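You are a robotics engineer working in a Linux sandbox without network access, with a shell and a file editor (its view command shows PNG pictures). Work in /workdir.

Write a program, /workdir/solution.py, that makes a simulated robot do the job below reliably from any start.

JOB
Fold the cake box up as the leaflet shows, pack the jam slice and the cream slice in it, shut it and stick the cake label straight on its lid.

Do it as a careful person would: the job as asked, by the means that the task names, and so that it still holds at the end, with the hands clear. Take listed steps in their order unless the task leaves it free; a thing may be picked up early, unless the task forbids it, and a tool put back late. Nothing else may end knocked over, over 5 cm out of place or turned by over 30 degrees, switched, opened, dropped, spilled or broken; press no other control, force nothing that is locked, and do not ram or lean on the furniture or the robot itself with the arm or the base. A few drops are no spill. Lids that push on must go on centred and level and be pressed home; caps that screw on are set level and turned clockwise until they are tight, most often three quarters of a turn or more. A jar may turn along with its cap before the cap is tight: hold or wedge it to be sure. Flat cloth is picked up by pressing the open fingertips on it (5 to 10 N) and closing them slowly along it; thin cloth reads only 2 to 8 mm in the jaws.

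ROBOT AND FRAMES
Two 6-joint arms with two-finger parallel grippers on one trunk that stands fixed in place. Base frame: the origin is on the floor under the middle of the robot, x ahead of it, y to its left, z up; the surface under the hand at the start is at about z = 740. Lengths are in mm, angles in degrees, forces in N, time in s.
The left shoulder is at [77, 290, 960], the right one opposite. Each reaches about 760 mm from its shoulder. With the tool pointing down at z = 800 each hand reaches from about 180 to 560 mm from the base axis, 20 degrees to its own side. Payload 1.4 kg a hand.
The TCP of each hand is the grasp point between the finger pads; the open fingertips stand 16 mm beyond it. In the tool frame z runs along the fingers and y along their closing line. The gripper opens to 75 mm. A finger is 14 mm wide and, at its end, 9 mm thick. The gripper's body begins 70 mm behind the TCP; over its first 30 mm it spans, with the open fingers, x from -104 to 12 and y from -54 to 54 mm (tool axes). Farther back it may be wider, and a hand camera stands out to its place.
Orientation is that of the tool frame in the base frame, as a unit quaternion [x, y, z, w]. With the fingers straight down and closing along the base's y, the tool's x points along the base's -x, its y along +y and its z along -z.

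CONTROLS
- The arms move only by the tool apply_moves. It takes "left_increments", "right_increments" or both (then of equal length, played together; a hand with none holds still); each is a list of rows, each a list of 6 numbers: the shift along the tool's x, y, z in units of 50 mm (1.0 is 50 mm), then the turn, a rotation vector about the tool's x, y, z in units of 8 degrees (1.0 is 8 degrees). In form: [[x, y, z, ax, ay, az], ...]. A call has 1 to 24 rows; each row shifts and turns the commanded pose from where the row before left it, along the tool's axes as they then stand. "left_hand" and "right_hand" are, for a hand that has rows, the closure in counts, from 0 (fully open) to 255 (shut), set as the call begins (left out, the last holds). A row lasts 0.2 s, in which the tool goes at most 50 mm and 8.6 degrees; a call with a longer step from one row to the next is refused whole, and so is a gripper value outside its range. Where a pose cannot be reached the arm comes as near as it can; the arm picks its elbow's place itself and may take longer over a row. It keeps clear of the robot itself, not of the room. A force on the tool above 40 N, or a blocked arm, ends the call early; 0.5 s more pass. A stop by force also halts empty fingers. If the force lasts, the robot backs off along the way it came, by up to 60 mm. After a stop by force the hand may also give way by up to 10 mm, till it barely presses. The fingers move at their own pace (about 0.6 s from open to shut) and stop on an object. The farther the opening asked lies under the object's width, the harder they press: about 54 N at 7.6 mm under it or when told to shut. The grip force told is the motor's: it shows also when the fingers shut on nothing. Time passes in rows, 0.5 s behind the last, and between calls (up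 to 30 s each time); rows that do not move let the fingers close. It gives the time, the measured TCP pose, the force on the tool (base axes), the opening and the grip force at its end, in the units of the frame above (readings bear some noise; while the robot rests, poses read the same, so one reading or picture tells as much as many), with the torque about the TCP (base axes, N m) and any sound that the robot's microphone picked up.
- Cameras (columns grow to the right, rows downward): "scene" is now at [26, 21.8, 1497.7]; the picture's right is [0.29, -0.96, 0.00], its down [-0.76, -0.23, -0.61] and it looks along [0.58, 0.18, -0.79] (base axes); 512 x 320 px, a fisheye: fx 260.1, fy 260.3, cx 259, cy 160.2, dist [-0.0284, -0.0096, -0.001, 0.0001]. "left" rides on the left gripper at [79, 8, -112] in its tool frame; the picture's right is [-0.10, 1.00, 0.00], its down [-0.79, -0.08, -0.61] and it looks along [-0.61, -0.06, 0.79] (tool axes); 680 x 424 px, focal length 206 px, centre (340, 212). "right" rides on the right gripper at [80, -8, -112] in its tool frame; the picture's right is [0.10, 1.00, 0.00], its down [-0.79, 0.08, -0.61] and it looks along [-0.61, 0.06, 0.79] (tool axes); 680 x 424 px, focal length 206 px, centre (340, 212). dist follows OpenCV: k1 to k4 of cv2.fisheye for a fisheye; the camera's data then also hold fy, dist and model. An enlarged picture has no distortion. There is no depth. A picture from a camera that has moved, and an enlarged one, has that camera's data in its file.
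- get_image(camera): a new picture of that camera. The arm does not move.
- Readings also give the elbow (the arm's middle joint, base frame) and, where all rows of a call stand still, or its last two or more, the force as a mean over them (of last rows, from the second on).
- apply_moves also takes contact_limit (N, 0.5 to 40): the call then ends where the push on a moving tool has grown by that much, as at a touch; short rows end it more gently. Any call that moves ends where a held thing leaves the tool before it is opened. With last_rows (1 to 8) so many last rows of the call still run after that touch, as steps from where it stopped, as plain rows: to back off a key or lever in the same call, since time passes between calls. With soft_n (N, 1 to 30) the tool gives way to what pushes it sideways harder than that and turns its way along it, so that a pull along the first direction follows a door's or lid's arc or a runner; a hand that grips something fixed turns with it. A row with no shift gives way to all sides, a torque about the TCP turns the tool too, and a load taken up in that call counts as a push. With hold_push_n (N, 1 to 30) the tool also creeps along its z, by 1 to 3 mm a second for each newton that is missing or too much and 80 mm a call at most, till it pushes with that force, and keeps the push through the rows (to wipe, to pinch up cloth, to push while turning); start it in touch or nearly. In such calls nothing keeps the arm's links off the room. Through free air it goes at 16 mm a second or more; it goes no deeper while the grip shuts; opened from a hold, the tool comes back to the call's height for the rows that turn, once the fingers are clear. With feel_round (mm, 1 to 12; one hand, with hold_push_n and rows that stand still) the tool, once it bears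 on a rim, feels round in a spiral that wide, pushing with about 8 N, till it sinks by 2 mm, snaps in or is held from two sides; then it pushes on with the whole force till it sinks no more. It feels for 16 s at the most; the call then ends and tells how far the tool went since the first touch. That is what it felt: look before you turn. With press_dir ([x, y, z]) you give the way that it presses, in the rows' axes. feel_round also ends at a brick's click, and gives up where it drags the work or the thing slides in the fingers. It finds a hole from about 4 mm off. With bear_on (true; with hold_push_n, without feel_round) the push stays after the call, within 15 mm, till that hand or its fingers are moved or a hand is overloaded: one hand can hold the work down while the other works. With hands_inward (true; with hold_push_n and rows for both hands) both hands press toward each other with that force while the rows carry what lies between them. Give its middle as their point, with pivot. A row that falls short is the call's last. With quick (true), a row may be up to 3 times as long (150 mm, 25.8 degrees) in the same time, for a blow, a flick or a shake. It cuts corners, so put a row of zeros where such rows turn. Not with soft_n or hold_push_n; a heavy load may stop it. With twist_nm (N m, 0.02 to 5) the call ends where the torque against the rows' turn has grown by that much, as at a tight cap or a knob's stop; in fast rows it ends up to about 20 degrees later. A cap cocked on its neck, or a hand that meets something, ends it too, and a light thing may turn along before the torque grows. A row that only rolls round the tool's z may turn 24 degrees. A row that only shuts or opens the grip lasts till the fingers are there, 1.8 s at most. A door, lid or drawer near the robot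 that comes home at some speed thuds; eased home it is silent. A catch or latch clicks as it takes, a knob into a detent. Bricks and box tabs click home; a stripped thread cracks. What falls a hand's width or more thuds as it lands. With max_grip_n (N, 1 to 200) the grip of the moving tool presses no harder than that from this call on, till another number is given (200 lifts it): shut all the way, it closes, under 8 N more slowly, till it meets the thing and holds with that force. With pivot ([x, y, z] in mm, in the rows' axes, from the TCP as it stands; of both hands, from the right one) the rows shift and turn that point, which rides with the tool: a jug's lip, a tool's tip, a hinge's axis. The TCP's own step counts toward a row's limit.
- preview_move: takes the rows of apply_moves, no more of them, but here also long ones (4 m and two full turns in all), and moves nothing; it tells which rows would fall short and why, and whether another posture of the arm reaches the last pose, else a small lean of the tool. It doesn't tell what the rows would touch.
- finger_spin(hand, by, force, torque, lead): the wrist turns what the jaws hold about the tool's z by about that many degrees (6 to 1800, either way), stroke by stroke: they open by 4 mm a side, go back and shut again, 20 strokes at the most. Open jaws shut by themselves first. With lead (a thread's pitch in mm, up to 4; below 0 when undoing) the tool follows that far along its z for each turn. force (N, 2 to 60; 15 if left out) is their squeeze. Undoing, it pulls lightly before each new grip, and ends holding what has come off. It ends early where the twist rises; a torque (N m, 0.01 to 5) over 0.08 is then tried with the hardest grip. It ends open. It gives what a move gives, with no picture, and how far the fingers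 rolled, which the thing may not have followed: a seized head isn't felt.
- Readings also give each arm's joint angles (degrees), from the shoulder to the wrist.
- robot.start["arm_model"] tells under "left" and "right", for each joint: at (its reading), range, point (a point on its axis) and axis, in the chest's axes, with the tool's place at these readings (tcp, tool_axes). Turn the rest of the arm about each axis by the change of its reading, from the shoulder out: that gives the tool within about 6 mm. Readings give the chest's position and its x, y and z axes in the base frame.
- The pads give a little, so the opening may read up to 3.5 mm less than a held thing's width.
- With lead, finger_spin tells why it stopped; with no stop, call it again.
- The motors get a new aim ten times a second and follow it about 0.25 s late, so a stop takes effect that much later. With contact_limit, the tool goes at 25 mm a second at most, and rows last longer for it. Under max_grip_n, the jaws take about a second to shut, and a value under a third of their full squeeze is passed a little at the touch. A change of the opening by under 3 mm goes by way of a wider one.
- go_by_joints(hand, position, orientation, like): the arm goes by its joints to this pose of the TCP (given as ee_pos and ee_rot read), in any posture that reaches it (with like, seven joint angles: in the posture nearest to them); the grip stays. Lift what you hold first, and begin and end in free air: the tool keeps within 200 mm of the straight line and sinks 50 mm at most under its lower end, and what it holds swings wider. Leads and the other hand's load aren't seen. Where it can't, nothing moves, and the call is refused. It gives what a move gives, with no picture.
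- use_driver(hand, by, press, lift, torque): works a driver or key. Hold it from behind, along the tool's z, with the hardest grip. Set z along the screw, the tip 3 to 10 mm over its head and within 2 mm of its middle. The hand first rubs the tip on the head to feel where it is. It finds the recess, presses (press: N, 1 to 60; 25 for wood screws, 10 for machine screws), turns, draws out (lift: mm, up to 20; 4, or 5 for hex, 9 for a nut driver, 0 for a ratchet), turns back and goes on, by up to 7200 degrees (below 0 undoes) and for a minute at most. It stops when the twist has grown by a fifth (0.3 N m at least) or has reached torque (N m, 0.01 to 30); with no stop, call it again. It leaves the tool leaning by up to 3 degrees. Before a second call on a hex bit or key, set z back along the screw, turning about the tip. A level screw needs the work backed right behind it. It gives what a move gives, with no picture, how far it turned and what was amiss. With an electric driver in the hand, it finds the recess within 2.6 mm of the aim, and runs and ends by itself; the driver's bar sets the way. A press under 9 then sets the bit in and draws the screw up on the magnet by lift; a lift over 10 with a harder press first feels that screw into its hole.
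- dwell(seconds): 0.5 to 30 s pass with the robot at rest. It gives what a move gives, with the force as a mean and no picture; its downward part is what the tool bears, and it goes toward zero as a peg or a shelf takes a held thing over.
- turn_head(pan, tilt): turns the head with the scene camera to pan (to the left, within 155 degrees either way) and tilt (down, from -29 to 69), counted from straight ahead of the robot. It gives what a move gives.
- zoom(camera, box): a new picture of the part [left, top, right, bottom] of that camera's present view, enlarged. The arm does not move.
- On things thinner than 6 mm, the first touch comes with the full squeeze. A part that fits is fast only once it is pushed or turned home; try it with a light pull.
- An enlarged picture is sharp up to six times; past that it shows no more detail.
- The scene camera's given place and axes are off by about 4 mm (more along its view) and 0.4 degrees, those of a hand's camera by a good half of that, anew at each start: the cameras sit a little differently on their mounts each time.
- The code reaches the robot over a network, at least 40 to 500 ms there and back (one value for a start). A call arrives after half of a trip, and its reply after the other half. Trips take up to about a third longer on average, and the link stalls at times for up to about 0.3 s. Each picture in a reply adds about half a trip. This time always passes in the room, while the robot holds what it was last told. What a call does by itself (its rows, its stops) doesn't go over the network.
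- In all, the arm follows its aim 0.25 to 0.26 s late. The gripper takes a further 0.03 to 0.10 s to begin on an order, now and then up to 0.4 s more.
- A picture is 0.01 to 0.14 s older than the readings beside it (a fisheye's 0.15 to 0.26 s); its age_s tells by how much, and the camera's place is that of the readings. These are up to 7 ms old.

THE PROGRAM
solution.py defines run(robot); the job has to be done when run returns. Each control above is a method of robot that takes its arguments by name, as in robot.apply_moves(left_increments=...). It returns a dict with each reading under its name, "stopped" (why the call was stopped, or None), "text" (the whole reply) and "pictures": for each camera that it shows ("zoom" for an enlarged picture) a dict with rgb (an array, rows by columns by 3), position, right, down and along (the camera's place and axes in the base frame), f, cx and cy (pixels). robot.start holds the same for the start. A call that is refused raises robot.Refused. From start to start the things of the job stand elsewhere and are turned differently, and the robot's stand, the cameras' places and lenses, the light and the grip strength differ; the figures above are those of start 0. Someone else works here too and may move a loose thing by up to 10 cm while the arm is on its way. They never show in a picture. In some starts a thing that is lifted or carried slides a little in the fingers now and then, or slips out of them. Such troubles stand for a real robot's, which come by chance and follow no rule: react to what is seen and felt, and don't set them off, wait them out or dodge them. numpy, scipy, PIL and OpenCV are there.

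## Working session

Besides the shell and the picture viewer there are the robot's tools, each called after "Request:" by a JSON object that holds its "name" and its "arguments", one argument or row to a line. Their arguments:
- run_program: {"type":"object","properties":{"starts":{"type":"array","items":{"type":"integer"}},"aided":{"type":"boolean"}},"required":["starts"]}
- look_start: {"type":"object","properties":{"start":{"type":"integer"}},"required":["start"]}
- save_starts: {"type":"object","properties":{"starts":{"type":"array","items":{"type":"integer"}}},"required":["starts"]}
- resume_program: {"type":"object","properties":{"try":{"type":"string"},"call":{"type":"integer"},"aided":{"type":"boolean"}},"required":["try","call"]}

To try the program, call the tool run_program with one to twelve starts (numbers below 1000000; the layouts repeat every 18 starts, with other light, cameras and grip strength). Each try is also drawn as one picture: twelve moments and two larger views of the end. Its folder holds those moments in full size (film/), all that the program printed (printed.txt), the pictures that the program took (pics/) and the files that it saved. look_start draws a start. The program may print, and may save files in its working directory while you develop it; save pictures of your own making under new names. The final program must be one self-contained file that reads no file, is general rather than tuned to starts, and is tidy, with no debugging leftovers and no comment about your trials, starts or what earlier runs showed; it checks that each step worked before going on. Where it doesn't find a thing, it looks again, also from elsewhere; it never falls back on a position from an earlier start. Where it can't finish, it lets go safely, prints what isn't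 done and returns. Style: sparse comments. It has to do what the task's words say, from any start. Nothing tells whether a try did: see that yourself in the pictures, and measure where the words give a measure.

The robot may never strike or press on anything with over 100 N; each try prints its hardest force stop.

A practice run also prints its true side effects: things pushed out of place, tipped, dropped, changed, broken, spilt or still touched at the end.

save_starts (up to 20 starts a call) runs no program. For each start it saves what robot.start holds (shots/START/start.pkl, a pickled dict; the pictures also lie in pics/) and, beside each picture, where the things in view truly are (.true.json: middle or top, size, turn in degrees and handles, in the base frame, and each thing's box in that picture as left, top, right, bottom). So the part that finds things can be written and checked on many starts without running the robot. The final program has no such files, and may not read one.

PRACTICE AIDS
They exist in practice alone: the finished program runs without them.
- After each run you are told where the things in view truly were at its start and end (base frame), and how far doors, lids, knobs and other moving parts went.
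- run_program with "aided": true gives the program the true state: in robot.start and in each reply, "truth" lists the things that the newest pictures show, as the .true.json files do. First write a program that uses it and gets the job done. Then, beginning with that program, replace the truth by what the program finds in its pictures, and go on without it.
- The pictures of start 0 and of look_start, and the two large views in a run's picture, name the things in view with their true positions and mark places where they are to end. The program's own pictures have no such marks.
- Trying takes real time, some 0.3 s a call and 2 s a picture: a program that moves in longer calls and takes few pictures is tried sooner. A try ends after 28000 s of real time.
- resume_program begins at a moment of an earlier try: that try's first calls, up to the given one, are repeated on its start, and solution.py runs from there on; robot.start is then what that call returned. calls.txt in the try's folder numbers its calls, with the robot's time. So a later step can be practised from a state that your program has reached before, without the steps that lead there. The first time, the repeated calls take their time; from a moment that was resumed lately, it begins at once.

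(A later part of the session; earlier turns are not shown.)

```bash
cd /workdir; cat dev/f1.py
```

```text
'# ---- the card'
def mirror(half): return half+[(-u,v) for u,v in half[::-1]]
def panel_table():
    """Each panel's parent, a point on its hinge, the way it lies from there, and its outline."""
    notch=[(10.5*sind(a),-98+10.5*cosd(a)) for a in(0,45,90)]
    corner=[(51.3+22*cosd(a),212.1+22*sind(a)) for a in(0,30,60,90)]
    ear=[(83.3,48.6),(121,48.6),(125.2,53),(125.2,81),(100,95.5),(83.3,97)]
    wing=[(77.3,100.5),(84,101.6),(90.7,104.1),(100.7,111.6),(121.4,138.3),(121.4,167.8),(77.3,182.6)]
    table={'base':(None,None,None,mirror([(85.6,-46),(85.6,46)])),
       'fw':('base',(0,-46),(0,-1),mirror(notch+[(83.3,-98),(83.3,-46)])),
       'bw':('base',(0,46),(0,1),mirror([(83.3,46),(83.3,98)])),
       'l':('bw',(0,98),(0,1),mirror([(77.3,98),(77.3,187.6)])),
       'tf':('l',(0,187.6),(0,1),mirror([(73.3,187.6)]+corner))}
    for n,s in(('r',1),('l',-1)):
        side=(('fe','fw',83.3,[(u,-v) for u,v in ear]),('be','bw',83.3,ear),('lw','l',77.3,wing),
                ('ow','base',85.6,[(85.6,-47),(137.9,-47),(137.9,47),(85.6,47)]),
                ('wt',n+'ow',137.9,[(137.9,-44.2),(142.6,-44),(142.6,44),(137.9,44.2)]),
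                ('iw',n+'wt',142.6,[(142.6,-44),(193.3,-41.2),(193.3,41.2),(142.6,44)]))
        for name,parent,hinge,outline in side: table[n+name]=(parent,(s*hinge,0),(s,0),[(s*u,v) for u,v in outline])
    return table
PANELS=panel_table(); NAMES=list(PANELS); HINGES=NAMES[1:]
def fold(A):
    """Turn and shift of every panel in the box's frame, for the hinge angles A."""
    F={'base':(np.eye(3),Z*.75)}
    for name in HINGES:
        parent,at,out,_=PANELS[name]; R,t=F[parent]; Q=expm(V(out[1],-out[0],0)*A.get(name,0)); hinge=V(*at,0); F[name]=(R@Q,t+R@(hinge-Q@hinge))
    return F
def corners(A): return [V(*PANELS[n][3])@R[:,:2].T+t for n,(R,t) in fold(A).items()]
def panel_map():
    img=np.full((700,820),-1,np.int16)
    for k,panel in enumerate(PANELS.values()): cv2.fillPoly(img,[np.round((V(*panel[3])*2+(409.5,209.5))*16).astype(np.int32)],k,cv2.LINE_8,4)
    return img
PANEL_MAP=panel_map()
def panel_at(P): return PANEL_MAP[np.clip(P[...,1]*2+210,0,699).astype(int),np.clip(P[...,0]*2+410,0,819).astype(int)]
def edge_points(step):
    """Points on the panels' edges in the flat blank, their outward normals, and their panels."""
    rows=[]
    for k,panel in enumerate(PANELS.values()):
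        outline=V(*panel[3]); after=np.roll(outline,-1,0); turn=np.sign((outline[:,0]*after[:,1]-outline[:,1]*after[:,0]).sum())
        for a,d in zip(outline,after-outline):
            n=int(norm(d)/step)
            for t in(np.arange(n)+.5)/max(n,1):
                out=V(d[1],-d[0])*turn/norm(d); beyond=panel_at(a+d*t+out)
                if beyond<0 or PANELS[NAMES[beyond]][0]!=NAMES[k]: rows.append((*(a+d*t),0,*out,0,k))
    rows=V(*rows)
    return rows[:,:3],rows[:,3:6],rows[:,6].astype(int)
def hangs_on(name,hinge): return name is not None and(name==hinge or hangs_on(PANELS[name][0],hinge))
def rides(hinge):
    """Which edge points move when this hinge turns."""
    _,at,out,_=PANELS[hinge]; on_axis=(EDGE_PANEL==NAMES.index(hinge))&(abs((EDGE_AT[:,:2]-at)@out)<.1)
    return np.array([hangs_on(n,hinge) for n in NAMES])[EDGE_PANEL]&~on_axis
EDGE_AT,EDGE_OUT,EDGE_PANEL=edge_points(4); RIDES={n:rides(n) for n in HINGES}; ON_RIM=panel_at(EDGE_AT+EDGE_OUT*6)<0
'# ---- pictures'
def camera_pose(c): return V(*c['position']),np.column_stack([c['right'],c['down'],c['along']])
def with_pose(c,p,R): return dict(c,position=p,right=R[:,0],down=R[:,1],along=R[:,2])
def project(c,P):
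    d=P-c['position']; x,y,z=d@c['right'],d@c['down'],d@c['along']
    if c.get('model')=='fisheye':
        r=np.hypot(x,y)+1e-9; t=np.arctan2(r,z); k=c['dist']; bent=t*(1+k[0]*t**2+k[1]*t**4+k[2]*t**6+k[3]*t**8)
        return np.stack([c['cx']+c['f']*bent*x/r,c['cy']+c['fy']*bent*y/r],-1)
    return np.stack([c['cx']+c['f']*x/z,c['cy']+c['f']*y/z],-1)
def in_view(c,P,margin=0):
    uv=project(c,P)
    return (uv>margin).all(-1)&(uv<V(*c['rgb'].shape[1::-1])-margin).all(-1)&((P-c['position'])@c['along']>15)
def sample(img,uv):
    uv=(uv-.5).astype(np.float32)
    return cv2.remap(img,uv[...,0],uv[...,1],cv2.INTER_LINEAR,borderMode=cv2.BORDER_REPLICATE)
def tones(rgb):
    """Brightness, redness and blueness, on a log scale."""
    L=np.log(rgb.astype(np.float32)+8)
    return np.stack([L[...,1],L[...,0]-L[...,1],L[...,2]-L[...,1]],-1)
def plan_view(c,centre,z,half,mm):
    """The picture's tones laid on the level z: columns along x, rows along y."""
    g=np.arange(-half,half+mm/2,mm); P=np.stack(np.broadcast_arrays(centre[0]+g,centre[1]+g[:,None],z),-1); blur=mm*c['f']/norm(V(*centre[:2],z)-c['position'])/2.5
    return tones(sample(cv2.GaussianBlur(c['rgb'],(0,0),max(blur,.3)),project(c,P)))*in_view(c,P)[...,None],P
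def peak(s): return float(np.clip((s[0]-s[2])/min(2*(s[0]-2*s[1]+s[2]),-1e-9),-.5,.5))
def match(img,pattern,yaws,mm,floor):
    """Best score, offset from the image's middle, and turn of the pattern."""
    n=len(img); mid=(n-1)/2; found=[]
    '# a layer of fixed grain keeps bare places from scoring'
    grain=(np.indices((n,n)).sum(0)%2*2-1).astype(np.float32)*floor; pattern=np.dstack([pattern,np.zeros(pattern.shape[:2])]).astype(np.float32)
    for yaw in yaws:
        turned=cv2.warpAffine(img,cv2.getRotationMatrix2D((mid,mid),float(yaw),1),(n,n),borderMode=cv2.BORDER_REPLICATE)
        S=cv2.matchTemplate(np.dstack([turned,grain]),pattern,cv2.TM_CCOEFF_NORMED); inner=S[1:-1,1:-1]; j,i=np.unravel_index(inner.argmax(),inner.shape); S=S[j:j+3,i:i+3]
        at=V(i+1+peak(S[1]),j+1+peak(S[:,1]))+(V(*pattern.shape[1::-1])-1)/2-mid
        found.append((float(S[1,1]),rot(Z,yaw)@V(*at*mm,0),float(yaw)))
    k=int(np.argmax([f[0] for f in found])); score,at,yaw=found[k]
    if 0<k<len(found)-1: yaw+=peak([f[0] for f in found[k-1:k+2]])*(yaws[1]-yaws[0])
    return score,at,yaw
def top_view(name,mm):
    """A slice or the label from above, as brightness and redness."""
    fine=4; nx,ny=(int(size/mm) for size in((56,78) if name==LABEL else(68,40)))
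    x,y=np.meshgrid(*[(np.arange(n*fine)+.5-n*fine/2)*mm/fine for n in(nx,ny)]); img=np.full((*x.shape,3),(228,220,205),np.uint8)
    if name=='jam slice': img[np.hypot(abs(abs(x)-10.5)-10.5,y)>7]=(165,22,35)
    elif name=='cream slice':
        for half,tall,colour in((14,33,(200,65,60)),(6.5,23,(222,165,150))): img[(np.hypot((abs(x)-16)/half,np.maximum(y+16,0)/tall)<1)&(y>-16)]=colour
    else:
        img[(abs(x)<17)&(y<7)&(y>-25)]=(195,180,170); img[np.hypot(x/7,(y-20)/8)<1]=(185,45,40); img[(abs(x)>24)|(abs(y)>35)]=(70,70,70)
    return tones(cv2.GaussianBlur(cv2.resize(img,(nx,ny),interpolation=cv2.INTER_AREA),(0,0),.7))[...,:2]
def find(c,name,near,reach,yaw=None):
    """Score, place and turn of a slice or the label within reach of near, at its height."""
    yaws=np.arange(-180,0 if name=='jam slice' else 180,10.) if yaw is None else yaw+np.arange(-30,31,10.)
    for mm,half in((2.5,reach),(1.,8)):
        score,at,yaw=match(plan_view(c,near,near[2],half+50,mm)[0][...,:2].copy(),top_view(name,mm),yaws,mm,.2); near=near+at; yaws=yaw+np.arange(-8,9,2.)
    return score,near,yaw
def silhouette(A,eye,mm):
    """The box with the hinge angles A as it covers the table, seen from eye (box frame)."""
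    n=int(256/mm)*2+1; img=np.zeros((n,n),np.uint8)
    for P in corners(A):
        P=eye+(P-eye)*(eye[2]/(eye[2]-P[:,2:])); cv2.fillPoly(img,[np.round((P[:,:2]/mm+n//2)*16).astype(np.int32)],255,cv2.LINE_AA,4)
    return img.astype(np.float32)/255
def find_box(c,near,reach,A,yaws):
    """Score, rough place and turn of the box, from its pink outline."""
    mm=5; level=np.percentile(plan_view(c,(480,0),TABLE,250,10)[0][...,1],20); red=plan_view(c,near,TABLE,reach+260,mm)[0][...,1]-level
    shape=silhouette(A,(c['position']-near)@rot(Z,np.mean(yaws)),mm); score,at,yaw=match(np.clip(np.minimum(red-.12,.9-red)/.15,0,1),shape,yaws,mm,.05)
    return score,near+at,yaw
def step_at(profile,width): return int(np.convolve(profile,np.r_[np.ones(width),-np.ones(width)],'valid').argmax())+width
def find_table(c,O,B):
    """The table's front edge, the leaflet's foot and the wall on the left."""
    mm=4; view,P=plan_view(c,(500,200),TABLE,520,mm); x,y=P[0,:,0],P[:,0,1]; flat=np.pad(silhouette({},V(0,0,1e3),mm),30); on_blank=((P-O)@B)[...,:2]/mm+len(flat)/2
    card,around=(sample(cv2.dilate(flat,np.ones((r,r))),on_blank)>.3 for r in(7,21)); d=view-np.median(view[around&~card&(P[...,0]>O[0]-60)],0)
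    bare=np.exp(-((d[...,1]/.07)**2+(d[...,2]/.07)**2+(np.minimum(d[...,0]+.5,0)/.3)**2))
    known=~card&(d[...,1]<.25)&(abs(y)<300)[:,None]; rows=(bare*known).sum(0)/(known.sum(0)+1); edge=x[step_at(rows[x<400],8)]
    far=(x>edge+300)&(x<edge+590); sheet=(cv2.blur(bare,(3,3))<.5)&(d[...,0]>.15)&(d[...,1]<.25)&~card
    wide=cv2.morphologyEx(sheet.astype(np.uint8),cv2.MORPH_OPEN,np.ones((23,3),np.uint8))[abs(y)<300][:,far].any(0)
    foot=x[far][wide.argmax()]-8 if wide.any() else edge+590
    columns=bare[:,(x>edge+350)&(x<edge+560)].mean(1)
    return dict(edge=float(edge),foot=float(foot),wall=float(y[y>330][step_at(-columns[y>330],8)]))
'# ---- calibration on the flat blank'
def pink_level(c,O,B):
    P=O+EDGE_AT[ON_RIM]@B.T*.7; uv=project(c,P[in_view(c,P)])
    return float(np.percentile(tones(sample(c['rgb'],uv[None]))[0,:,1],65)) if len(uv) else .35
def pink_edges(c,uv,n,reach,pink):
    """Where the card ends along the normals n through the pixels uv, and whether it does."""
    s=np.arange(-reach-4,reach+4.01,.5); rgb=sample(c['rgb'],uv[:,None]+n[:,None]*s[:,None]).astype(np.float32); red=tones(rgb)[...,1]-pink
    D=rgb[...,0]-np.exp(pink-.35)*rgb[...,1]; fall=(D[:,:-4]-D[:,4:])[:,6:-6]/(rgb.sum(-1)+30)[:,:-16]
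    fall*=(red[:,:-16]>-.14)&(red[:,:-16]<.3)&(red[:,16:]<-.18)
    k=np.clip(fall.argmax(1),1,fall.shape[1]-2); before,best,after=(fall[np.arange(len(k)),k+d] for d in(-1,0,1))
    E=uv+n*(s[8:-8][k]+np.clip(.25*(before-after)/np.minimum(before-2*best+after,-1e-6),-.5,.5))[:,None]
    return E,(best>.02)&(E>5).all(1)&(E<V(*c['rgb'].shape[1::-1])-5).all(1)
def finger_mask(c):
    dark=(c['rgb'].astype(int).sum(-1)<170).astype(np.float32); dark[:170]=dark[:,:165]=dark[:,515:]=0
    return cv2.dilate(dark,np.ones((7,7)))
def fit_camera(c,O,B,stiff,mask=None):
    """The camera's true place and axes from the blank's outline, and how many edge points agree."""
    p,R=camera_pose(c); P=O+(EDGE_AT[ON_RIM]+Z*1.5)@B.T; N=EDGE_OUT[ON_RIM]@B.T; pink=pink_level(c,O,B); x=np.zeros(6)
    def moved(x): return with_pose(c,p+x[:3],expm(x[3:]*.3)@R)
    def misfit(x): return ((project(moved(x),P)-E)*n).sum(1)[ok]
    for reach in(30,16,8,4,3):
        cam=moved(x); uv=project(cam,P); t=project(cam,P+np.cross(Z,N))-uv; n=np.c_[t[:,1],-t[:,0]]/np.hypot(*t.T)[:,None]
        n*=np.sign(((project(cam,P+N)-uv)*n).sum(1))[:,None]; E,ok=pink_edges(c,uv,n,reach,pink); ok&=(P-p)@c['along']>20
        if mask is not None: ok&=sample(mask,E[None])[0]<.5
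        for scale in(2,2,6,6,6,6):
            r=misfit(x); J=np.array([(misfit(x+e*.01)-r)/.01 for e in np.eye(6)]).T; w=1/(1+(r*scale/reach)**2)
            x=x-np.linalg.solve(J.T@(J*w[:,None])+np.diag(stiff**2),J.T@(w*r)+stiff**2*x)
    return (*camera_pose(moved(x)),int((abs(r)<1).sum()))
def bundle(shots,O):
    """The blank's shift and turn, then each arm's errors and its camera's mount."""
    spread=np.r_[6,6,.5,np.tile((.45,.15,.25,2.2,1.4,2.4,.6,.9,1.2,1.65,1.65,2.3,.1,.1,.3),2)]
    def misfit(x):
        out=[x/spread]; D=rot(Z,x[2])
        for h,q,at,axes,p,R in shots:
            e=x[3:18] if h=='left' else x[18:]; a,A=true_pose(h,q,e[:9]); cam=A@axes
            out+=[(O+V(*x[:2],0)+D@(p-O)-a-A@at-cam@e[9:12])/.5,logm(D@R@(cam@expm(e[12:])).T)/.1]
        return np.concatenate(out)
    fit=least_squares(misfit,np.zeros(33),loss='soft_l1',f_scale=3,x_scale=spread,ftol=1e-4)
    note('rms',np.sqrt((fit.fun**2).mean()).round(2),fit.x[:3],fit.x[3:18],fit.x[18:])
    return fit.x
def blank_shots(b,h):
    """Where the hand's camera truly is, in some postures over the blank."""
    s=-SIDE[h]; mid=b.O+b.B@V(0,30,0); x=np.clip(mid[0],330,min(450,b.table['foot']-190)); y=np.clip(mid[1],-60,60); shots=[]
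    for dx,dy,z,yaw,side,back in((-70,70,870,0,0,0),(-30,110,850,70,0,0),(-40,40,840,-35,30,0),(0,60,840,20,10,20),(-50,100,830,100,25,5)):
        R=rot(X,-s*side)@rot(Y,-back)@rot(Z,-s*yaw)@DOWN; p=V(max(x+dx,290),y+s*dy,z)
        for _ in range(12):
            q,short=ik(h,p,R)
            if short or q[3]>78: p+=unit(V(77,s*290,z)-p)*15
        b.go(h,(p,R),hold=1); c,at,axes=b.hand_view(h); p,R,agree=fit_camera(c,b.O,b.B,np.full(6,.1),finger_mask(c))
        note(h,agree,end=' ')
        if agree>70: shots.append((h,b.joints(h),at,axes,p,R))
    b.stow(h)
    if len(shots)<3: raise Upset('the hand camera does not see the blank')
    return shots
def calibrate(b):
    """Brings the head camera and both arms into one frame."""
    survey(b); focus=b.O+b.B@V(0,50,0); c=b.scene(focus,78); p,R,_=fit_camera(c,b.O,b.B,V(.1,.1,.3,1,1,.1)); p0,R0=camera_pose(c); Q=R0@R.T
    b.O=V(*(p0+Q@(b.O-p))[:2],TABLE); b.B=rot(Z,heading(Q@b.B)); b.pink=pink_level(c,b.O,b.B); b.sight=Sight(b,focus)
    shots=blank_shots(b,'right')+blank_shots(b,'left'); unmoved(b); x=bundle(shots,b.O)
    b.error={'left':x[3:12],'right':x[18:27]}; b.mount={'left':x[12:18],'right':x[27:]}; b.O=b.O+V(*x[:2],0); b.B=rot(Z,x[2])@b.B
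    p,R,_=fit_camera(c,b.O,b.B,V(.2,.2,.2,.7,.7,.7)); b.eye=(p-p0,R@R0.T)
    dev_frame(b)
def survey(b):
    b.stow(*HANDS)
    for pan in(0,20,-20):
        b.call('turn_head',pan=pan,tilt=62); c=b.scene(); score,O,yaw=find_box(c,V(400,-30,TABLE),200,{},np.arange(-180,180,6.))
        note('box',round(score,2),O,yaw)
        if score>.6: break
    else: raise Upset('the blank is not to be seen')
    b.O,b.B=O,rot(Z,yaw); b.table=find_table(c,b.O,b.B)
    note(b.table)
'# ---- keeping track of things'
HAND_BALLS=V((0,0,0,22),(0,0,-30,45),(0,0,-70,62),(-50,0,-100,68),(0,0,-120,70),(70,0,-112,42),(-44,0,-166,72),(-100,0,-166,55))
def arm_cover(b,c):
    """Where the arms may hide things in the picture."""
    img=np.zeros(c['rgb'].shape[:2],np.uint8)
    for h in HANDS:
        p,R,_,at=fk(h,b.joints(h)); balls=[(p+R@ball[:3],ball[3]) for ball in HAND_BALLS]+[(P,70) for j in(2,3,4) for P in np.linspace(at[j],at[j+1],8)]
        for P,r in balls: cv2.circle(img,np.clip(project(c,P),-9e3,9e3).astype(int).tolist(),int(r*c['f']/max((P-c['position'])@c['along'],50)),1,-1)
    return img>0
def slope(img): return np.stack([cv2.Sobel(img,-1,1,0),cv2.Sobel(img,-1,0,1)],-1)/8
def depths(R,t,eye,rays):
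    """Where each ray from eye meets the nearest panel, in lengths of that ray."""
    e=np.einsum('ki,kij->kj',eye-t,R)[:,None]; d=rays@R; at=-e[...,2]/(d[...,2]+1e-12)
    return np.where(panel_at(e+d*at[...,None])==np.arange(len(R))[:,None],at,np.inf).min(0)
class Sight:
    """An enlarged picture of the box, on which its edges can be laid."""
    def __init__(self,b,focus):
        self.focus=focus; self.c=b.scene(focus); T=tones(cv2.GaussianBlur(self.c['rgb'],(0,0),.8)); red=T[...,1]-b.pink
        self.pink=np.clip((red+.27)/.18,0,1); self.card=(self.pink>.7)&(red<.25); self.near=cv2.dilate(self.pink,np.ones((3,3)))
        self.hidden=cv2.dilate((arm_cover(b,self.c)&(self.pink<.5)).astype(np.float32),np.ones((5,5)))
        self.rim=slope(cv2.GaussianBlur(self.pink,(0,0),1))/.3; gx,gy=np.moveaxis(np.stack([slope(T[...,0]),slope(T[...,1])*1.5]),-1,0)
        self.lines=cv2.GaussianBlur(np.stack([gx*gx,2*gx*gy,gy*gy],-1).sum(0),(0,0),1.2)
    def edges(self,O,B,A,which=slice(None)):
        """The edge points in sight: their numbers, places, pixels and normals, and on which side the box ends."""
        c=self.c; R,t=(V(*x) for x in zip(*fold(A).values())); eye=(c['position']-O)@B; i=np.arange(len(EDGE_AT))[which]; k=EDGE_PANEL[i]
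        t=t+R[:,:,2]*np.sign(((eye-t)*R[:,:,2]).sum(1))[:,None]*.75; P=np.einsum('nij,nj->ni',R[k],EDGE_AT[i])+t[k]; along=np.einsum('nij,nj->ni',R[k],np.cross(Z,EDGE_OUT[i]))
        uv=project(c,O+P@B.T); d=project(c,O+(P+along)@B.T)-uv; size=np.hypot(*d.T); n=np.c_[d[:,1],-d[:,0]]/size[:,None]
        beside=n@V(c['right'],c['down'])@B*1.6*norm(eye)/c['f']; here,behind,ahead=depths(R,t,eye,np.vstack([P,P-beside,P+beside])-eye).reshape(3,-1)
        ok=(here>.997)&(size>.4*np.median(size))&in_view(c,O+P@B.T,3)&(sample(self.hidden,uv[None])[0]<.5)
        return i[ok],P[ok],uv[ok],n[ok],(np.isfinite(ahead)*1.-np.isfinite(behind))[ok]
    def strength(self,uv,n,side,offsets):
        """How much of an edge there is at these offsets along the normals."""
        if not len(uv): return np.zeros((0,len(offsets)))
        at=uv[:,None]+n[:,None]*offsets[:,None]; rim=(sample(self.rim,at)*n[:,None]).sum(-1)*side[:,None]
        line=np.sqrt(np.maximum((sample(self.lines,at)*np.c_[n[:,0]**2,n[:,0]*n[:,1],n[:,1]**2][:,None]).sum(-1),0))
        return np.where(side[:,None]!=0,np.clip(rim,0,1.2),.8*line/(line+.025)*sample(self.near,at))*(1-sample(self.hidden,at))
    def support(self,uv,n,side,reach):
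        offsets=np.arange(-reach,reach+.1)
        return (self.strength(uv,n,side,offsets)*np.exp(-.5*(offsets/reach)**2)).max(1,initial=0)-.3
    def scan(self,O,B,A,hinge,mean,spread):
        """The best angle for one hinge; edges that the rest of the box explains count for little."""
        taken=np.zeros_like(self.pink)
        for p in self.edges(O,B,A,~RIDES[hinge])[2].astype(int).tolist(): cv2.circle(taken,p,3,1,-1)
        def worth(a):
            uv,n,side=self.edges(O,B,{**A,hinge:a},RIDES[hinge])[2:]; u,v=uv.astype(int).T
            return np.minimum(self.support(uv,n,side,3),1-.85*taken[v,u]).sum()-.7*((a-mean)/spread)**2
        return max(np.clip(mean+np.arange(-2.5*spread,2.5*spread+1,3),-120,172),key=worth)
    def refine(self,O,B,A,prior,reaches):
        mean,spread=V(*[prior[n] for n in HINGES]).T; stiff=np.r_[.01,.01,.01,2/spread**2]
        for reach in reaches:
            i,P,uv,n,side=self.edges(O,B,A); offsets=np.arange(-reach-1,reach+1.1,.5); E=self.strength(uv,n,side,offsets)
            E*=np.pad((E[:,1:-1]>=E[:,2:])&(E[:,1:-1]>E[:,:-2]),((0,0),(1,1)))*np.exp(-.5*(offsets/reach)**2)
            r=offsets[E.argmax(1)]; weight=np.maximum(E.max(1,initial=0)-.15,0)*np.where(side!=0,1,.6); F=fold(A); moves=[X+0*P,Y+0*P,np.cross(Z,P)*np.radians(1)]
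            for hinge in HINGES:
                parent,at,out,_=PANELS[hinge]; R,t=F[parent]; moves.append(np.cross(R@V(out[1],-out[0],0),P-R@V(*at,0)-t)*np.radians(1)*RIDES[hinge][i,None])
            J=((project(self.c,O+(P+V(*moves))@B.T)-uv)*n).sum(-1).T; angles=V(*[A[hinge] for hinge in HINGES]); x=np.zeros(len(stiff))
            for scale in(1,.5,.3,.3):
                w=weight/(1+((r-J@x)/(reach*scale))**2); x=np.linalg.solve(J.T@(J*w[:,None])+np.diag(stiff),J.T@(w*r)-stiff*np.r_[0,0,0,angles-mean])
            O=O+B@V(*x[:2],0); B=B@rot(Z,x[2]); A=dict(zip(HINGES,angles+x[3:]))
        return O,B,A
    def fit(self,O,B,prior):
        """The share of the box's outline that fits, and its place, axes and hinge angles."""
        O,B,A=self.refine(O,B,{n:prior[n][0] for n in HINGES},prior,(12,8,5))
        for _ in range(2):
            for hinge in sorted(HINGES,key=lambda n:-prior[n][1]):
                if prior[hinge][1]>=6: A[hinge]=self.scan(O,B,A,hinge,*prior[hinge])
            O,B,A=self.refine(O,B,A,prior,(4,3,2))
        uv,n,side=self.edges(O,B,A)[2:]
        return (self.support(uv,n,side,2)[side!=0]>0).sum()/((side!=0).sum()+5),O,B,A
def look(b,*away,turns=(0,)):
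    """Measures the box; gives its place and axes, and a function from its frame to the robot's."""
    def fit_at(O,B):
        sight=Sight(b,O+B@V(0,55,20))
        return (*sight.fit(O,B,b.prior),sight)
    if away: b.aside(*away)
    best=fit_at(b.O,b.B)
    for turn in () if b.held else turns:
        if best[0]<.8:
            _,O,yaw=find_box(b.scene(),b.O,170,{n:p[0] for n,p in b.prior.items()},heading(b.B)+turn+np.arange(-48,49,6.)); best=max(best,fit_at(O,rot(Z,yaw)),key=lambda f:f[0])
    dev_look(b,best)
    if best[0]<.5: raise Upset('the box is not clear to see')
    _,O,B,b.A,b.sight=best; b.O,b.B=O,B
    return O,B,lambda u,v,z:O+B@V(u,v,z)
def confirm(b,*away,**least):
    """Checks that these hinges have been folded far enough."""
    look(b,*away)
    for hinge,angle in least.items():
        if b.A[hinge]<angle: raise Upset(f'hinge {hinge} stands at {b.A[hinge]:.0f} degrees')
    b.expect(**{n:(b.A[n],min(b.prior[n][1],6)) for n in least})
def unmoved(b):
    """Checks that there is no card where there was none at the last look."""
    now=Sight(b,b.sight.focus); before=cv2.dilate(np.maximum(b.sight.pink,b.sight.hidden),np.ones((11,11)))>.3
    stray=cv2.morphologyEx((now.card&~before).astype(np.uint8),cv2.MORPH_OPEN,np.ones((5,5))).sum()
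    dev_stray(b,stray)
    if stray>700: raise Upset('the box has been moved')
def views_of(b,name):
    """Pictures to look for a thing in, with where to look and how far round."""
    h,near,reach=('right',V(440,-390,TABLE+75),190) if name==LABEL else('left',V(440,230,TABLE+27),260); b.stow(h)
    if name in b.things: yield b.scene(b.things[name][0],50),b.things[name][0],90
    yield b.scene(),near,reach
    for y in(near[1],near[1]/2):
        b.go(h,(V(340,y,980),DOWN),hold=1); c=b.hand_view(h)[0]; b.stow(h); yield c,near,reach
def locate(b,name):
    for c,near,reach in views_of(b,name):
        score,P,yaw=found=find(c,name,near,reach)
        if reach>90: score,P,yaw=max(find(b.scene(P,50),name,P,20),found,key=lambda f:f[0]-.2*(f is found))
        dev_found(b,name,score,P,yaw)
        if score>.6: b.things[name]=(P,yaw); return P,yaw
    raise Upset(f'the {name} is not to be seen')
def still_there(b,h,name):
    """Checks with the hand's camera that the thing under the fingers has not been moved."""
    P,yaw=b.things[name]; score,Q,turn=find(b.hand_view(h)[0],name,P,25,yaw); turn=(turn-yaw+90)%180-90
    note('  close',name,round(score,2),Q-P,round(turn,1))
    if score<.3 or norm(Q-P)>8 or abs(turn)>10: raise Upset(f'the {name} has been moved')
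```

```bash
cd /workdir; cat dev/s1.py; echo ------; cat dev/s2.py; echo ------; cat dev/s3.py
```

```text
import sys
SIDE={'right':1,'left':-1}; OTHER={'left':'right','right':'left'}
def where(b,*away):
    if away: aside(b,*away)
    scene(b,b.mem['O']+b.mem['B']@V(0,55,20),66); b.marks.append((b.n,sys._getframe(1).f_code.co_name,dict(b.mem.get('A',{})),b.mem['O'],b.mem['B']))
    t=b.truth()['cake box']; O=world(b,V(*t['centre'][:2],740)); B=b.mem['d'][1]@rot(Z,t['yaw']); b.mem.update(O=O,B=B)
    return O,B,lambda u,v,z:O+B@V(u,v,z)
def world(b,P): O0,D,Ot=b.mem['d']; return O0+D@(P-Ot)
def peek(b,h): b.pic(h); b.marks.append((b.n,'peek '+h+' '+sys._getframe(1).f_code.co_name,dict(b.mem.get('A',{})),b.mem['O'],b.mem['B']))
def ang(b,*names):
    T={''.join(w[0] for w in n.split()):t['now'] for n,t in b.truth().items() if 'now' in t}
    K=b.mem.setdefault('ang',{}); K.update(T)
    return [K.get(n,0)+(0 if n in T else .001) for n in names]
def load(b,h,I=(0,0,16)):
    q=ik(h,*b.read(h),b.q(h))[0]; qc=ik(h,*b.cmd[h],q)[0]; p,R,J,_=fk(h,q); w=np.linalg.solve(J.T,KP*np.radians(qc-q)*1000)
    return w[:3],w[3:]-cross(R@V(*I),w[:3])
def st(b,t,h,I,*names):
    c=b.truth().get('cake box',{}); print(b.n,int(b.last['clock']),t,*[f'{n}={a:.0f}'+'?'*(abs(a*10-round(a*10))>.005) for n,a in zip(names,ang(b,*names))],'|',*[int(x) for x in c.get('centre',())[:2]],c.get('yaw'),c.get('tilt') or '',np.round(b.local(b.at(h,I))).astype(int),np.round(b.mem['B'].T@load(b,h,I)[0]).astype(int))
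def cnt(gap): return int(round(255*(1-gap/75)))
def go(b,h,*way,gap=None,**kw):
    if gap is not None: kw[h+'_hand']=cnt(gap)
    return b.path(**{h:way},**kw)
def park(b,*hs): b.move(**{h:(V(260,-SIDE[h]*300,930),DOWN) for h in hs})
def pin(b,h,P,R,N,I):
    go(b,h,tip(P+Z*70,R,I),35,tip(P+Z*6,R,I),gap=0); b.settle(h,n=1); peek(b,h)
    go(b,h,15,tip(P,R,I,-Z*4),tip(P,R,I,-Z*N)); b.mem['pin',h]=(P,R,I,N)
def unpin(b,h,up=80):
    P,R,I,_=b.mem['pin',h]; go(b,h,25,tip(P,R,I,-Z*3),tip(P+Z*8,R,I),45,tip(P+Z*up,R,I))
def arcfn(H,o,cam,w=-8):
    R0=frame(-Z,cam); ax=cross(Z,o); I=(0,w*np.sign(R0[:,1]@o),16)
    def f(a,r,dz=0,lean=-3,P=0,N=0,F=0):
        d=o*cosd(a)+Z*sind(a); n=Z*cosd(a)-o*sind(a)
        return tip(H+d*r+Z*dz,rot(ax,lean)@R0,I,-d*P-Z*N+n*F)
    f.I=I
    return f
def against(b,h,*way,share=.6,**kw):
    """one hand works while the other, pinning the card, pushes back"""
    P,R,I,N=b.mem['pin',OTHER[h]]
    return b.path(**{h:way,OTHER[h]:[tip(P,R,I,-Z*N-w[2]*(share,share,0)) for w in way if not np.isscalar(w)]},**kw)
def lift(b,h,f,L,*then,P=7):
    go(b,h,f(0,L+8,65),35,f(0,L+8,5),gap=0); b.settle(h); peek(b,h)
    against(b,h,8,f(0,L+8,0,-3,0,5),f(0,L,0,-3,3,5),*[f(0,L,0,-3,P+1,4)]*2,5,f(6,L,0,-3,P),f(12,L,0,-1,P),8,f(20,L,0,7,P),f(30,L,0,18,P),*[f(*p) for p in then],turn=6)
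def sideflap(b,h,v=-18):
    O,B,W=where(b,*HANDS); k=1 if B[0,1]>0 else -1; B=B*(k,k,1); W=lambda *p:O+B@V(*p); U,Vv=B[:,0],B[:,1]; s=SIDE[h]; g=OTHER[h]; nm=['lr'[s*k>0]+n for n in('ow','wt','iw')]; b.expect(*nm)
    b.move(**{h:tip(W(s*215,v,110),frame(-Z,-Vv)),g:tip(W(s*20,v,110),rot(Vv,-s*30)@frame(-Z,-Vv))})
    pin(b,g,W(s*98,v,1.5),rot(Vv,-s*48)@frame(-Z,-Vv),11,(0,8*s,16)); L=55.3; back,f=[arcfn(W(s*138,v,0),s*U,-Vv,w) for w in(-8,29)]
    lift(b,h,back,L,(41,L,0,30,4.5)); a=41
    for _ in range(3):
        short=O[2]+34-b.at(h,back.I)[2]
        if short<1.2: break
        a+=1.6*short; against(b,h,8,back(a,L,0,34,4))
    st(b,'lift',h,back.I,*nm); against(b,h,15,back(27,L+13,0,18))
    go(b,h,25,f(0,L+10,22,6),f(0,L+10,5,2.5),gap=58); b.settle(h,n=1); st(b,'rest',h,f.I,*nm)
    against(b,h,8,f(0,L+8,0,2.2,0,4),f(0,L,0,2.2,2,4),*[f(0,L,0,2.2,6,3)]*2,5,f(6,L,0,4,6),f(12,L,0,11,5),8,f(18,L,0,20,4.5),f(24,54,0,32,3.5),f(30,52,0,44,2.5),f(37,46,0,53,1.5),turn=6); f=arcfn(W(s*138,v,0),s*U,-Vv,24)
    go(b,h,8,f(42,32,0,55,1.5,0,1),f(44,18,0,55,2,0,2),gap=48); st(b,44,h,f.I,*nm)
    go(b,h,8,*[f(*p) for p in((62,19,0,55,-1,0,2.5),(85,22,0,55,-1.5,0,2.5),(104,25,0,55,-1.5,0,3),(120,26,0,55,-1.5,0,3),(129,26,0,57,-1,0,3))]); f=back
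    go(b,h,15,f(132,36,0,56,0,0,3),gap=0); go(b,h,8,f(144,31,0,48,0,0,4),f(155,26,0,42,0,0,6)); st(b,155,h,f.I,*nm)
    go(b,h,15,f(140,28,0,42),f(110,32,0,38),f(70,45,0,30),30,f(65,90,0,20)); b.expect(**{nm[1]:78,nm[2]:4}); unpin(b,g); st(b,'flap',h,f.I,*nm)
def wing(b,h,v=148,top=173,r=34):
    O,B,W=where(b,*HANDS); U,Vv=B[:,0],B[:,1]; s=SIDE[h]; g=OTHER[h]; nm=(h[0]+'lw','l'); b.expect(nm[0]); R=rot(Vv,-s*35)@rot(U,12)@frame(-Z,-Vv); f=arcfn(W(s*77.3,v,0),s*U,-Vv)
    b.move(**{h:f(0,52,70),g:tip(W(-s*5,v-25,80),R)})
    pin(b,g,W(s*4,v-25,1.5),R,12,(0,8*s,16)); lift(b,h,f,44.1,(45,44,0,26,5,0,.5),(58,44,0,35,4,0,1),(70,42,0,35,3,0,1.5),(85,38,0,35,2,0,2),(100,r,0,33,1,0,2),P=6); st(b,95,h,f.I,*nm)
    go(b,h,8,*[f(*p) for p in((120,r,0,30,0,0,2),(145,r,0,33,0,0,3),(163,r,2,33,0,4))]); st(b,top,h,f.I,*nm)
    N=4
    for _ in range(3):
        e=b.at(h,f.I)[2]-O[2]-1.5-r*sind(top)
        if e<1: break
        N+=1.5+.3*e; go(b,h,8,f(167,r,2,33,0,N),hold=1); st(b,N,h,f.I,*nm)
    go(b,h,15,f(130,r,0,30),f(85,r+3,0,20),30,f(75,75,0,10)); b.expect(**{nm[0]:90}); unpin(b,g); st(b,'wing',h,f.I,*nm)
def front(b):
    O,B,W=where(b,*HANDS); U,Vv=B[:,0],B[:,1]; h='right'; nm=('fw','lfe','rfe'); f=arcfn(W(-22,-46,0),-Vv,-U); R=rot(U,-35)@frame(-Z,-U); b.expect('fw')
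    b.move(left=tip(W(-22,40,100),R),right=f(0,60,90))
    pin(b,'left',W(-22,22,1.5),R,16,(0,8,16)); lift(b,h,f,52,(45,52,0,28,6,0,1),(58,52,0,40,4,0,2),(70,48,0,42,3,0,3),(78,45,0,42,1,0,4)); st(b,75,h,f.I,*nm)
    go(b,h,15,f(50,50,0,42),f(30,64,0,35),30,f(50,100,0,10)); b.expect(fw=42); unpin(b,'left'); st(b,'front',h,f.I,*nm)
def front2(b,u=-32):
    O,B,W=where(b,*HANDS); a0=max(ang(b,'fw')[0],25); U,Vv=B[:,0],B[:,1]; h='right'; nm=('fw','lfe','rfe','bw','l'); f=arcfn(W(u,-46,0),-Vv,-U); R=rot(U,-9)@frame(-Z,-U); b.expect('fw')
    over=[tip(W(u-30,v,z),rot(Vv,-12)@R) for v,z in((120,170),(40,165))]; b.path(left=[*over,tip(W(u,14,105),R)],right=[f(a0-12,75,10,48)])
    pin(b,'left',W(u,24,1.5),R,16,(0,8,16)); st(b,'pin','left',(0,8,16),*nm)
    go(b,h,15,f(a0-12,52,0,48),8,f(a0,44,0,48,0,0,1),*[f(*p) for p in((65,41,0,48,0,0,3),(95,40,0,48,0,0,5),(120,40,0,48,0,0,6))]); st(b,120,h,f.I,*nm)
    go(b,h,8,*[f(*p) for p in((145,40,0,46,0,0,7),(170,40,6,44,0,8),(170,40,6,44,0,14))],hold=2); st(b,168,h,f.I,*nm)
    go(b,h,15,f(160,40,6,44,0,5),f(130,40,0,46),f(85,42,0,46),30,f(75,80,0,40)); b.expect(fw=88,lfe=-36,rfe=-36); unpin(b,'left',105); go(b,'left',*over[::-1]); st(b,'front',h,f.I,*nm)
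def back(b):
    O,B,W=where(b,*HANDS); U,Vv=B[:,0],B[:,1]; nm=('fw','bw','l','tf','rbe'); h='left'; I=(0,0,16)
    g=arcfn(W(-22,187.6,0),Vv,-U); R=lambda lean:rot(U,lean)@frame(-Z,-U); b.expect('tf')
    b.move(left=g(0,55,65),right=tip(W(-22,-10,85),R(20)))
    pin(b,'right',W(-22,138,1.5),R(35),16,(0,-8,16)); lift(b,h,g,46.4,(45,46,0,26,6,0,1),(58,46,0,35,4,0,2),(70,44,0,35,3,0,3),(85,40,0,35,2,0,4),(100,36,0,33,1,0,5),(112,35,0,30,0,0,6)); st(b,110,h,g.I,*nm)
    go(b,h,12,g(80,38,0,25),g(45,44,0,25),25,g(40,80,5,25)); unpin(b,'right'); b.expect(tf=58)
    P0,R0,I0=W(-26,-16,1.5),R(33),(0,-8,16); pin(b,'right',P0,R0,18,I0); b.expect('tf','l')
    e=lambda a:Vv*cosd(a)+Z*sind(a)
    def z(be,th,ps,P=0,Ft=0,d=22): return tip(W(-22,46,.7)+52*e(be)+89.6*e(th)+d*e(ps),rot(U,ps-90)@rot(Vv,-15)@frame(-Z,-U),F=-P*e(th)+Ft*e(th+90))
    def both(way,step=18,**kw):
        T=[z(*p) for p in way]; b.path(left=[step,*T],right=[tip(P0,R0,I0,-Z*18-Vv*(t[2]@Vv)*.5) for t in T],turn=7,**kw); b.expect('tf','l',bw=min(way[-1][0],162),l=way[-1][1]-way[-1][0],tf=way[-1][2]-way[-1][1]); st(b,way[-1],h,I,*nm)
    go(b,h,z(0,0,58,d=62),gap=24); b.settle(h,n=1); peek(b,h); go(b,h,15,z(0,0,58)); b.grip(h,0,1,max_grip_n=35); st(b,'grip',h,I,*nm)
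    for way in(((15,22,60,-2,1),(35,47,72,-2,1),(58,70,88,-2,1),(78,88,96,-1,1)),((65,65,82,-1,0),(45,35,55,0,-1),(35,12,36,2,-1)),((48,2,36,5),),((65,0,45,6),(90,8,55,7,-1),(112,22,66,8,-1)),((135,40,74,9,-1),(155,50,78,11,-1))): both(way)
    both(((165,56,76,14,0),),hold=2)
    both(((155,50,80,7),(135,40,84,4),(112,22,92,2),(95,0,100,2))); both(((92,20,100),(90,45,100,0,1))); b.grip(h,30,1,max_grip_n=200); go(b,h,z(90,40,95,d=65)); b.expect(bw=88,l=-58,tf=50,lbe=-36,rbe=-36); unpin(b,'right'); st(b,'back',h,I,*nm)
def handle_at(b,s):
    """where along the box open jaws come down round the upright inner wall"""
    wt,iw=ang(b,*['lr'[s>0]+n for n in('wt','iw')])
    return float(np.clip(137.9+4.7*cosd(wt)+38*cosd(wt+iw),130,165)) if wt+iw>20 else 146
def finger_depth(R,n,height):
    """how far the shut fingers stand out from their tip's middle along n, up to this height above it"""
    P=V(*[(x,y*(8+.3*d),-d) for d in range(0,50,3) for x in(7.5,-7.5-.84*d) for y in(1,-1)])@R.T
    return (P[P[:,2]<height]@n).max()
def ear(b,h,t):
    O,B,W=where(b); U,Vv=B[:,0],B[:,1]; s=SIDE[h]; nm=('fw',h[0]+'fe') if t<0 else('bw',h[0]+'be',h[0]+'lw','l'); I=(0,0,16); w,a0=ang(b,*nm[:2]); Q=rot(U,t*(w-90)); b.expect(**{nm[0]:w,nm[1]:a0})
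    def f(a,roll,near,out,z,r,F=0,up=0):
        o=Q@(s*U*cosd(a)-t*Vv*sind(a)); n=Q@(-s*U*sind(a)-t*Vv*cosd(a)); R=expm(cross(Z,s*U*out-Vv*near))@frame(-Z,s*U*sind(roll)-Vv*cosd(roll))
        return tip(W(s*83.3,t*46,.7)+o*r+Q@Z*z-n*(.8+finger_depth(R,n,43-z))-R[:,2]*up,R,F=n*F+Z*(20<a<130 and F>0))
    if t<0:
        first=(a0-18,55,5,7,24,28); way=((a0+5,55,7,10,24,28,.5),(0,55,14,20,24,28,1),(30,50,18,21,24,28,1.5),(60,35,20,14,24,28,1.5),(90,15,19,5,24,28,1.7),(120,12,15,3,25,28,1.7),(148,14,8,2,27,28,2),(175,16,3,1,27,28,2.5))
        off=((150,14,8,2,27,28),(115,12,15,3,25,28),(80,15,19,5,24,28),(62,20,19,7,26,28))
    else:
        z=20 if w>82 else 13; first=(a0-13,112,-10,33,25,35); way=((a0+5,104,-8,30,25,33,.5),(10,80,0,22,26,30,1),(40,45,15,16,26,30,1.7),(68,10,27,14,25,32,2.2),(95,-15,33,14,24,33,2.5),(122,-22,36,10,z+2,33,2.7),(148,-15,38,4,z,33,2.7),(174,0,38,0,z,32,2.7))
        off=((150,-15,38,4,z,33),(115,-22,36,10,z+2,33),(80,-5,30,14,24,33),(62,10,27,14,26,32))
    go(b,h,f(*first,up=70),f(*first,up=32),gap=0); b.settle(h,n=1); peek(b,h); go(b,h,15,f(*first)); b.expect(*nm[:2]); st(b,'at',h,I,*nm)
    go(b,h,12,*[f(*p) for p in way[:5]]); st(b,90,h,I,*nm); go(b,h,10,*[f(*p) for p in way[5:]],hold=1); st(b,170,h,I,*nm)
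    go(b,h,15,*[f(*p) for p in off]); b.expect(*nm[:2],**{nm[1]:88}); go(b,h,25,f(*off[-1],up=60)); peek(b,h); st(b,'ear',h,I,*nm)
def hold_ear(b,h,w0,a0,a=-10):
    """stands the back wall upright by the ear at the free end"""
    O,B=b.mem['O'],b.mem['B']; U,Vv=B[:,0],B[:,1]; s=SIDE[h]; nm=('fw','bw',h[0]+'be',h[0]+'lw'); b.expect(bw=w0,**{nm[2]:a0}); o=lambda a:s*U*cosd(a)-Vv*sind(a)
    def f(w,at=a,up=0,N=0):
        R=rot(U,max(w-90,(w-90)*.4))@rot(cross(Z,o(a)),24)@frame(-Z,o(a))
        return tip(O+B@V(s*83.3,46,.7)+rot(U,w-90)@(o(at)*27+Z*24)-R[:,2]*up,R,F=-Z*N)
    go(b,h,f(w0,a0,70),f(w0,a0,35),gap=36); b.settle(h,n=1); peek(b,h); go(b,h,15,f(w0,a0)); b.expect(*nm[1:3]); go(b,h,f(w0+3),gap=14); b.grip(h,0,1,max_grip_n=45); st(b,'ear held',h,(0,0,16),*nm)
    b.expect(*nm[1:3],bw=86); go(b,h,6,f(82,a,0,5),f(97,a,0,9),turn=4,hold=2); st(b,'upright',h,(0,0,16),*nm)
    go(b,h,6,f(86,a,0,4),turn=4,hold=1); st(b,'eased',h,(0,0,16),*nm); b.mem['held',h]=[f(85),f(85,a,35),f(85,a,70)]
def wing_in(b,h):
    """pushes the lid's wing back upright"""
    O,B,W=where(b,h)
    if ang(b,h[0]+'lw')[0]>=89: return
    bw,l=ang(b,'bw','l'); U,Vv=B[:,0],B[:,1]; s=SIDE[h]; e=lambda a:Vv*cosd(a)+Z*sind(a); nm=(h[0]+'lw','l','bw'); I=(0,-8*s,16); b.expect(nm[0])
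    f=lambda a,r:tip(O+Vv*46+52*e(bw)+52*e(bw+l)+s*U*(78+r*cosd(a))+e(bw+l+90)*r*sind(a),rot(Vv,s*24)@rot(U,12)@frame(-Z,-Vv),I)
    go(b,h,25,f(62,62),f(52,38),gap=0); b.settle(h,n=1); go(b,h,8,f(75,31),f(92,30),f(108,30),hold=1); st(b,'wing in',h,I,*nm); go(b,h,15,f(85,31),f(60,40),30,f(62,75)); st(b,'wing',h,I,*nm)
def side(b,h,first=False):
    O,B,W=where(b); U,Vv=B[:,0],B[:,1]; s=SIDE[h]; nm=('fw','bw')+tuple(h[0]+n for n in('fe','be','ow','wt','iw'))
    def f(u,z,lean,gap,P=0,N=0): return tip(W(s*u,-4,z),rot(Vv,s*lean)@rot(U,22)@frame(-Z,-Vv),(0,-s*gap/2,16),-s*U*P-Z*N)
    I=(0,-s*37.5,16); b.expect(*nm[4:])
    def p(al,lean,up=0):
        Q=rot(Vv,-s*lean); return tip(W(s*(85.6+53*cosd(al)),-8,53*sind(al))+Q@Z*(24+up),Q@rot(U,15)@frame(-Z,-Vv))
    w0,a0=ang(b,'bw',OTHER[h][0]+'be')
    if True:
        R=p(0,-6)[1]; P=W(s*handle_at(b,s),-8,24); go(b,h,tip(P+Z*65,R),tip(P+Z*38,R),gap=42); b.settle(h,n=1); peek(b,h); go(b,h,15,tip(P,R)); b.grip(h,0,1,max_grip_n=25)
    b.expect(*nm[2:]); go(b,h,12,p(0,0),p(20,5),p(40,10),p(58,12)); st(b,'pull',h,(0,0,16),*nm); go(b,h,15,p(40,12),p(25,12)); b.grip(h,30,1,max_grip_n=200)
    go(b,h,25,p(25,0,25),f(168,82,0,75)); go(b,h,25,f(150,78,0,75),f(147,62,0,75),gap=75); peek(b,h)
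    go(b,h,25,f(147,8,0,75)); st(b,'free',h,I,*nm)
    def a(al,P): return f(86.3+52.3*cosd(al),52.3*sind(al)-11,0,75,P,-1)
    go(b,h,7,a(22,0),a(22,4),a(40,4),a(58,3),a(75,2)); st(b,75,h,I,*nm)
    go(b,h,8,f(92,42,0,75,1),f(88,42,20,75),f(88,43,45,75)); st(b,'tilt',h,I,*nm)
    go(b,h,f(88,43,45,40),gap=40,hold=1); go(b,h,8,f(88,40,0,40,0,1),f(88,26,0,40,0,2),f(88,3,0,40,0,4),f(88,2,0,40,0,7),hold=1); st(b,'down',h,(0,-s*20,16),*nm)
    n0=b.n
    for gap in(28,18,11):
        go(b,h,4,f(87,3,0,gap,0,2),gap=gap,hold=2); st(b,gap,h,(0,-s*gap/2,16),*nm)
        if first and gap==18: let_go(b,OTHER[h]); aside(b,OTHER[h]); where(b); hold_ear(b,OTHER[h],*ang(b,'bw',OTHER[h][0]+'be')); b.expect(*nm[2:]); st(b,gap,h,(0,-s*gap/2,16),*nm)
    clicked=lambda:any('click' in e[4]['text'] for e in b.hist if e[0]>n0)
    for force in(5,8,3,6):
        if clicked(): break
        go(b,h,5,f(87,13,0,11),gap=11); b.grip(h,0,1,max_grip_n=force); st(b,'pinch',h,(0,-s*3,16),*nm); print('   gap',b.last[h+'_finger_gap'],b.last[h+'_gripper_force'])
        for N in(4+force,8+force):
            if not clicked(): go(b,h,4,f(86.5,3,0,6,0,N),hold=3); st(b,'slide',h,(0,-s*3,16),*nm)
        go(b,h,f(86.5,3,0,6,0,1))
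    if not clicked() and not hasattr(type(b.r),'physical'): raise RuntimeError('no click')
    b.grip(h,18,1,max_grip_n=200); b.expect(*nm[2:],**{n:90 for n in nm[2:]}); go(b,h,20,f(92,40,0,18),40,f(92,90,0,18)); peek(b,h); st(b,'side',h,I,*nm)
def aside(b,*hs): b.move(**{h:(V(300,-SIDE[h]*285,925),DOWN) for h in hs})
------
def hold_front(b,h,u=48,lean=35,N=9,w=88,to=None):
    O,B,W=where(b); w0=min(ang(b,'fw')[0],90); U,Vv=B[:,0],B[:,1]; s=SIDE[h]; b.expect('fw')
    def f(w,out=0,N=0):
        R=rot(U,90-w)@rot(Vv,s*lean)@frame(-Z,s*U)
        return tip(W(s*u,-46-28*cosd(w),28*sind(w))-R[:,2]*out+Z*out*.3,R,F=-Z*N)
    go(b,h,f(w0,65),f(w0,32),gap=30); b.settle(h,n=1); peek(b,h); go(b,h,15,f(w0)); b.grip(h,0,1,max_grip_n=30)
    if to is not None: O+=to-O; b.expect(*PANELS); go(b,h,20,f(w0)); b.settle(h); b.expect('fw')
    go(b,h,10,f(w0,0,4),f(w,0,N),turn=4); b.expect(fw=w-2); b.mem['held',h]=[f(w-1),f(w-2,35),f(w-2,70)]; st(b,'held',h,(0,0,16),'fw','bw')
def let_go(b,h):
    w=b.mem['held',h]; b.expect('fw','bw',h[0]+'be'); go(b,h,w[0]); b.grip(h,24,1,max_grip_n=200); go(b,h,25,*w[1:])
def need(b,**lim):
    for n,(lo,hi) in lim.items():
        a=ang(b,n)[0]
        if not lo<=a<=hi and not hasattr(type(b.r),'physical'): raise RuntimeError(f'{n}={a}')
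def resync(b,*hs):
    for h in hs:
        p,R=b.cmd[h]; b.call('go_by_joints',hand=h,position=[*map(float,p)],orientation=[*map(float,Rot.from_matrix(R).as_quat())],like=list(b.last[h+'_joint angles'])); b.cmd[h]=(p,R)
------
def follow(b,h,way,bias,free,**kw):
    """goes through the way points and makes up, in the directions free, for what the load holds the fingers back"""
    for w in way:
        for _ in range(4):
            go(b,h,8,(w[0]+bias,*w[1:]),turn=5,**kw); miss=free@(w[0]+w[1]@w[3]-b.at(h,w[3])); bias=np.clip(bias+.8*miss,-25,25)
            if norm(miss)<1.6: break
    return bias
def shut(b,h='right',u=36):
    O,B,W=where(b,h); bw,l,t0=ang(b,'bw','l','tf'); th0=bw+l; U,Vv=B[:,0],B[:,1]; s=SIDE[h]; I=(0,0,16); nm=('fw','bw','l','tf','llw','rlw'); e=lambda a:Vv*cosd(a)+Z*sind(a); H=W(s*u,46,.7)+52*e(bw)
    tool=lambda lean:rot(U,lean)@rot(Vv,s*15)@frame(-Z,s*U); y=np.sign(tool(0)[:,1]@Vv); G=44; free=np.eye(3)-np.outer(U,U)
    def edge(th,t,lean,P=0,shift=0): return tip(H+89.6*e(th)+46.4*e(th+t)+shift,tool(lean),(7.5,-y*(G/2+11),7),-P*e(th))
    def push(th,t,lean,P,r=29):
        outer=8*(th+t<180+lean)
        return tip(H+89.6*e(th)+(r+outer)*e(th+t)-.75*e(th+t+90),tool(lean),(7.5,-y*(G/2+outer),16),-P*e(th))
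    def wedge(th,t,lean,P,shift=0):
        far,near=max(th-90-lean,0),270+lean-th-t; r=G*cosd(far)/sind(far+near)
        return tip(H+89.6*e(th)+1.4*e(th+t/2-90)+r*e(th+t)+Vv*shift,tool(lean),(7.5,-y*G/2,16),-P*e(th)+e(th+90))
    def press(th,lean,N,up=0): return tip(H+62*e(th)-.75*e(th+90)+Z*up,tool(lean),(7.5,y*G/2,16),-Z*N)
    def steps(tag,*way,**kw):
        for w in way: bias[:]=follow(b,h,[w],bias,free,**kw); st(b,(tag,np.round(B.T@bias)[1:]),h,I,*nm)
    b.expect('tf','l'); go(b,h,edge(th0,t0,28,0,Vv*20+Z*35),30,edge(th0,t0,28,0,Vv*20-Z*4),gap=G); bias=np.zeros(3); steps('near',edge(th0,t0,28,0,Vv*8)); peek(b,h)
    steps('edge',edge(th0+3,t0+2,28,1),edge((th0+55)/2,(t0+70)/2,28,1.5),edge(53,71,24,2.5)); steps('push',push(64,87,15,3),push(73,101,6,3.5),push(80,110,-2,4))
    G=28; steps('wedge',wedge(85,112,-7,4.5),gap=G)
    b.expect(l=-3,tf=112); let_go(b,OTHER[h]); aside(b,OTHER[h]); b.expect('tf','l','llw','rlw'); where(b)
    steps('wedge',wedge(98,114,-8,4.5),wedge(112,116,-3,4),wedge(125,117,10,3,1),wedge(137,118,22,2.5,2),wedge(147,118,30,2,3),wedge(156,114,30,2,4)); b.expect('tf','l','llw','rlw',l=68,tf=105); where(b); H=H+Vv*4
    G=36; steps('press',press(160,20,2),gap=G); G=54; steps('press',press(163,8,2),gap=G); b.expect('tf','l',l=88,tf=90); G=62; steps('press',press(172,-5,3),press(180,-5,4),gap=G)
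    go(b,h,6,*[(w[0]+bias,*w[1:]) for w in(press(180,-5,7),)*3]); st(b,'home',h,I,*nm)
    go(b,h,6,press(180,-5,0),press(180,-5,0,12),30,press(180,-5,0,70)); st(b,'shut',h,I,*nm)
```

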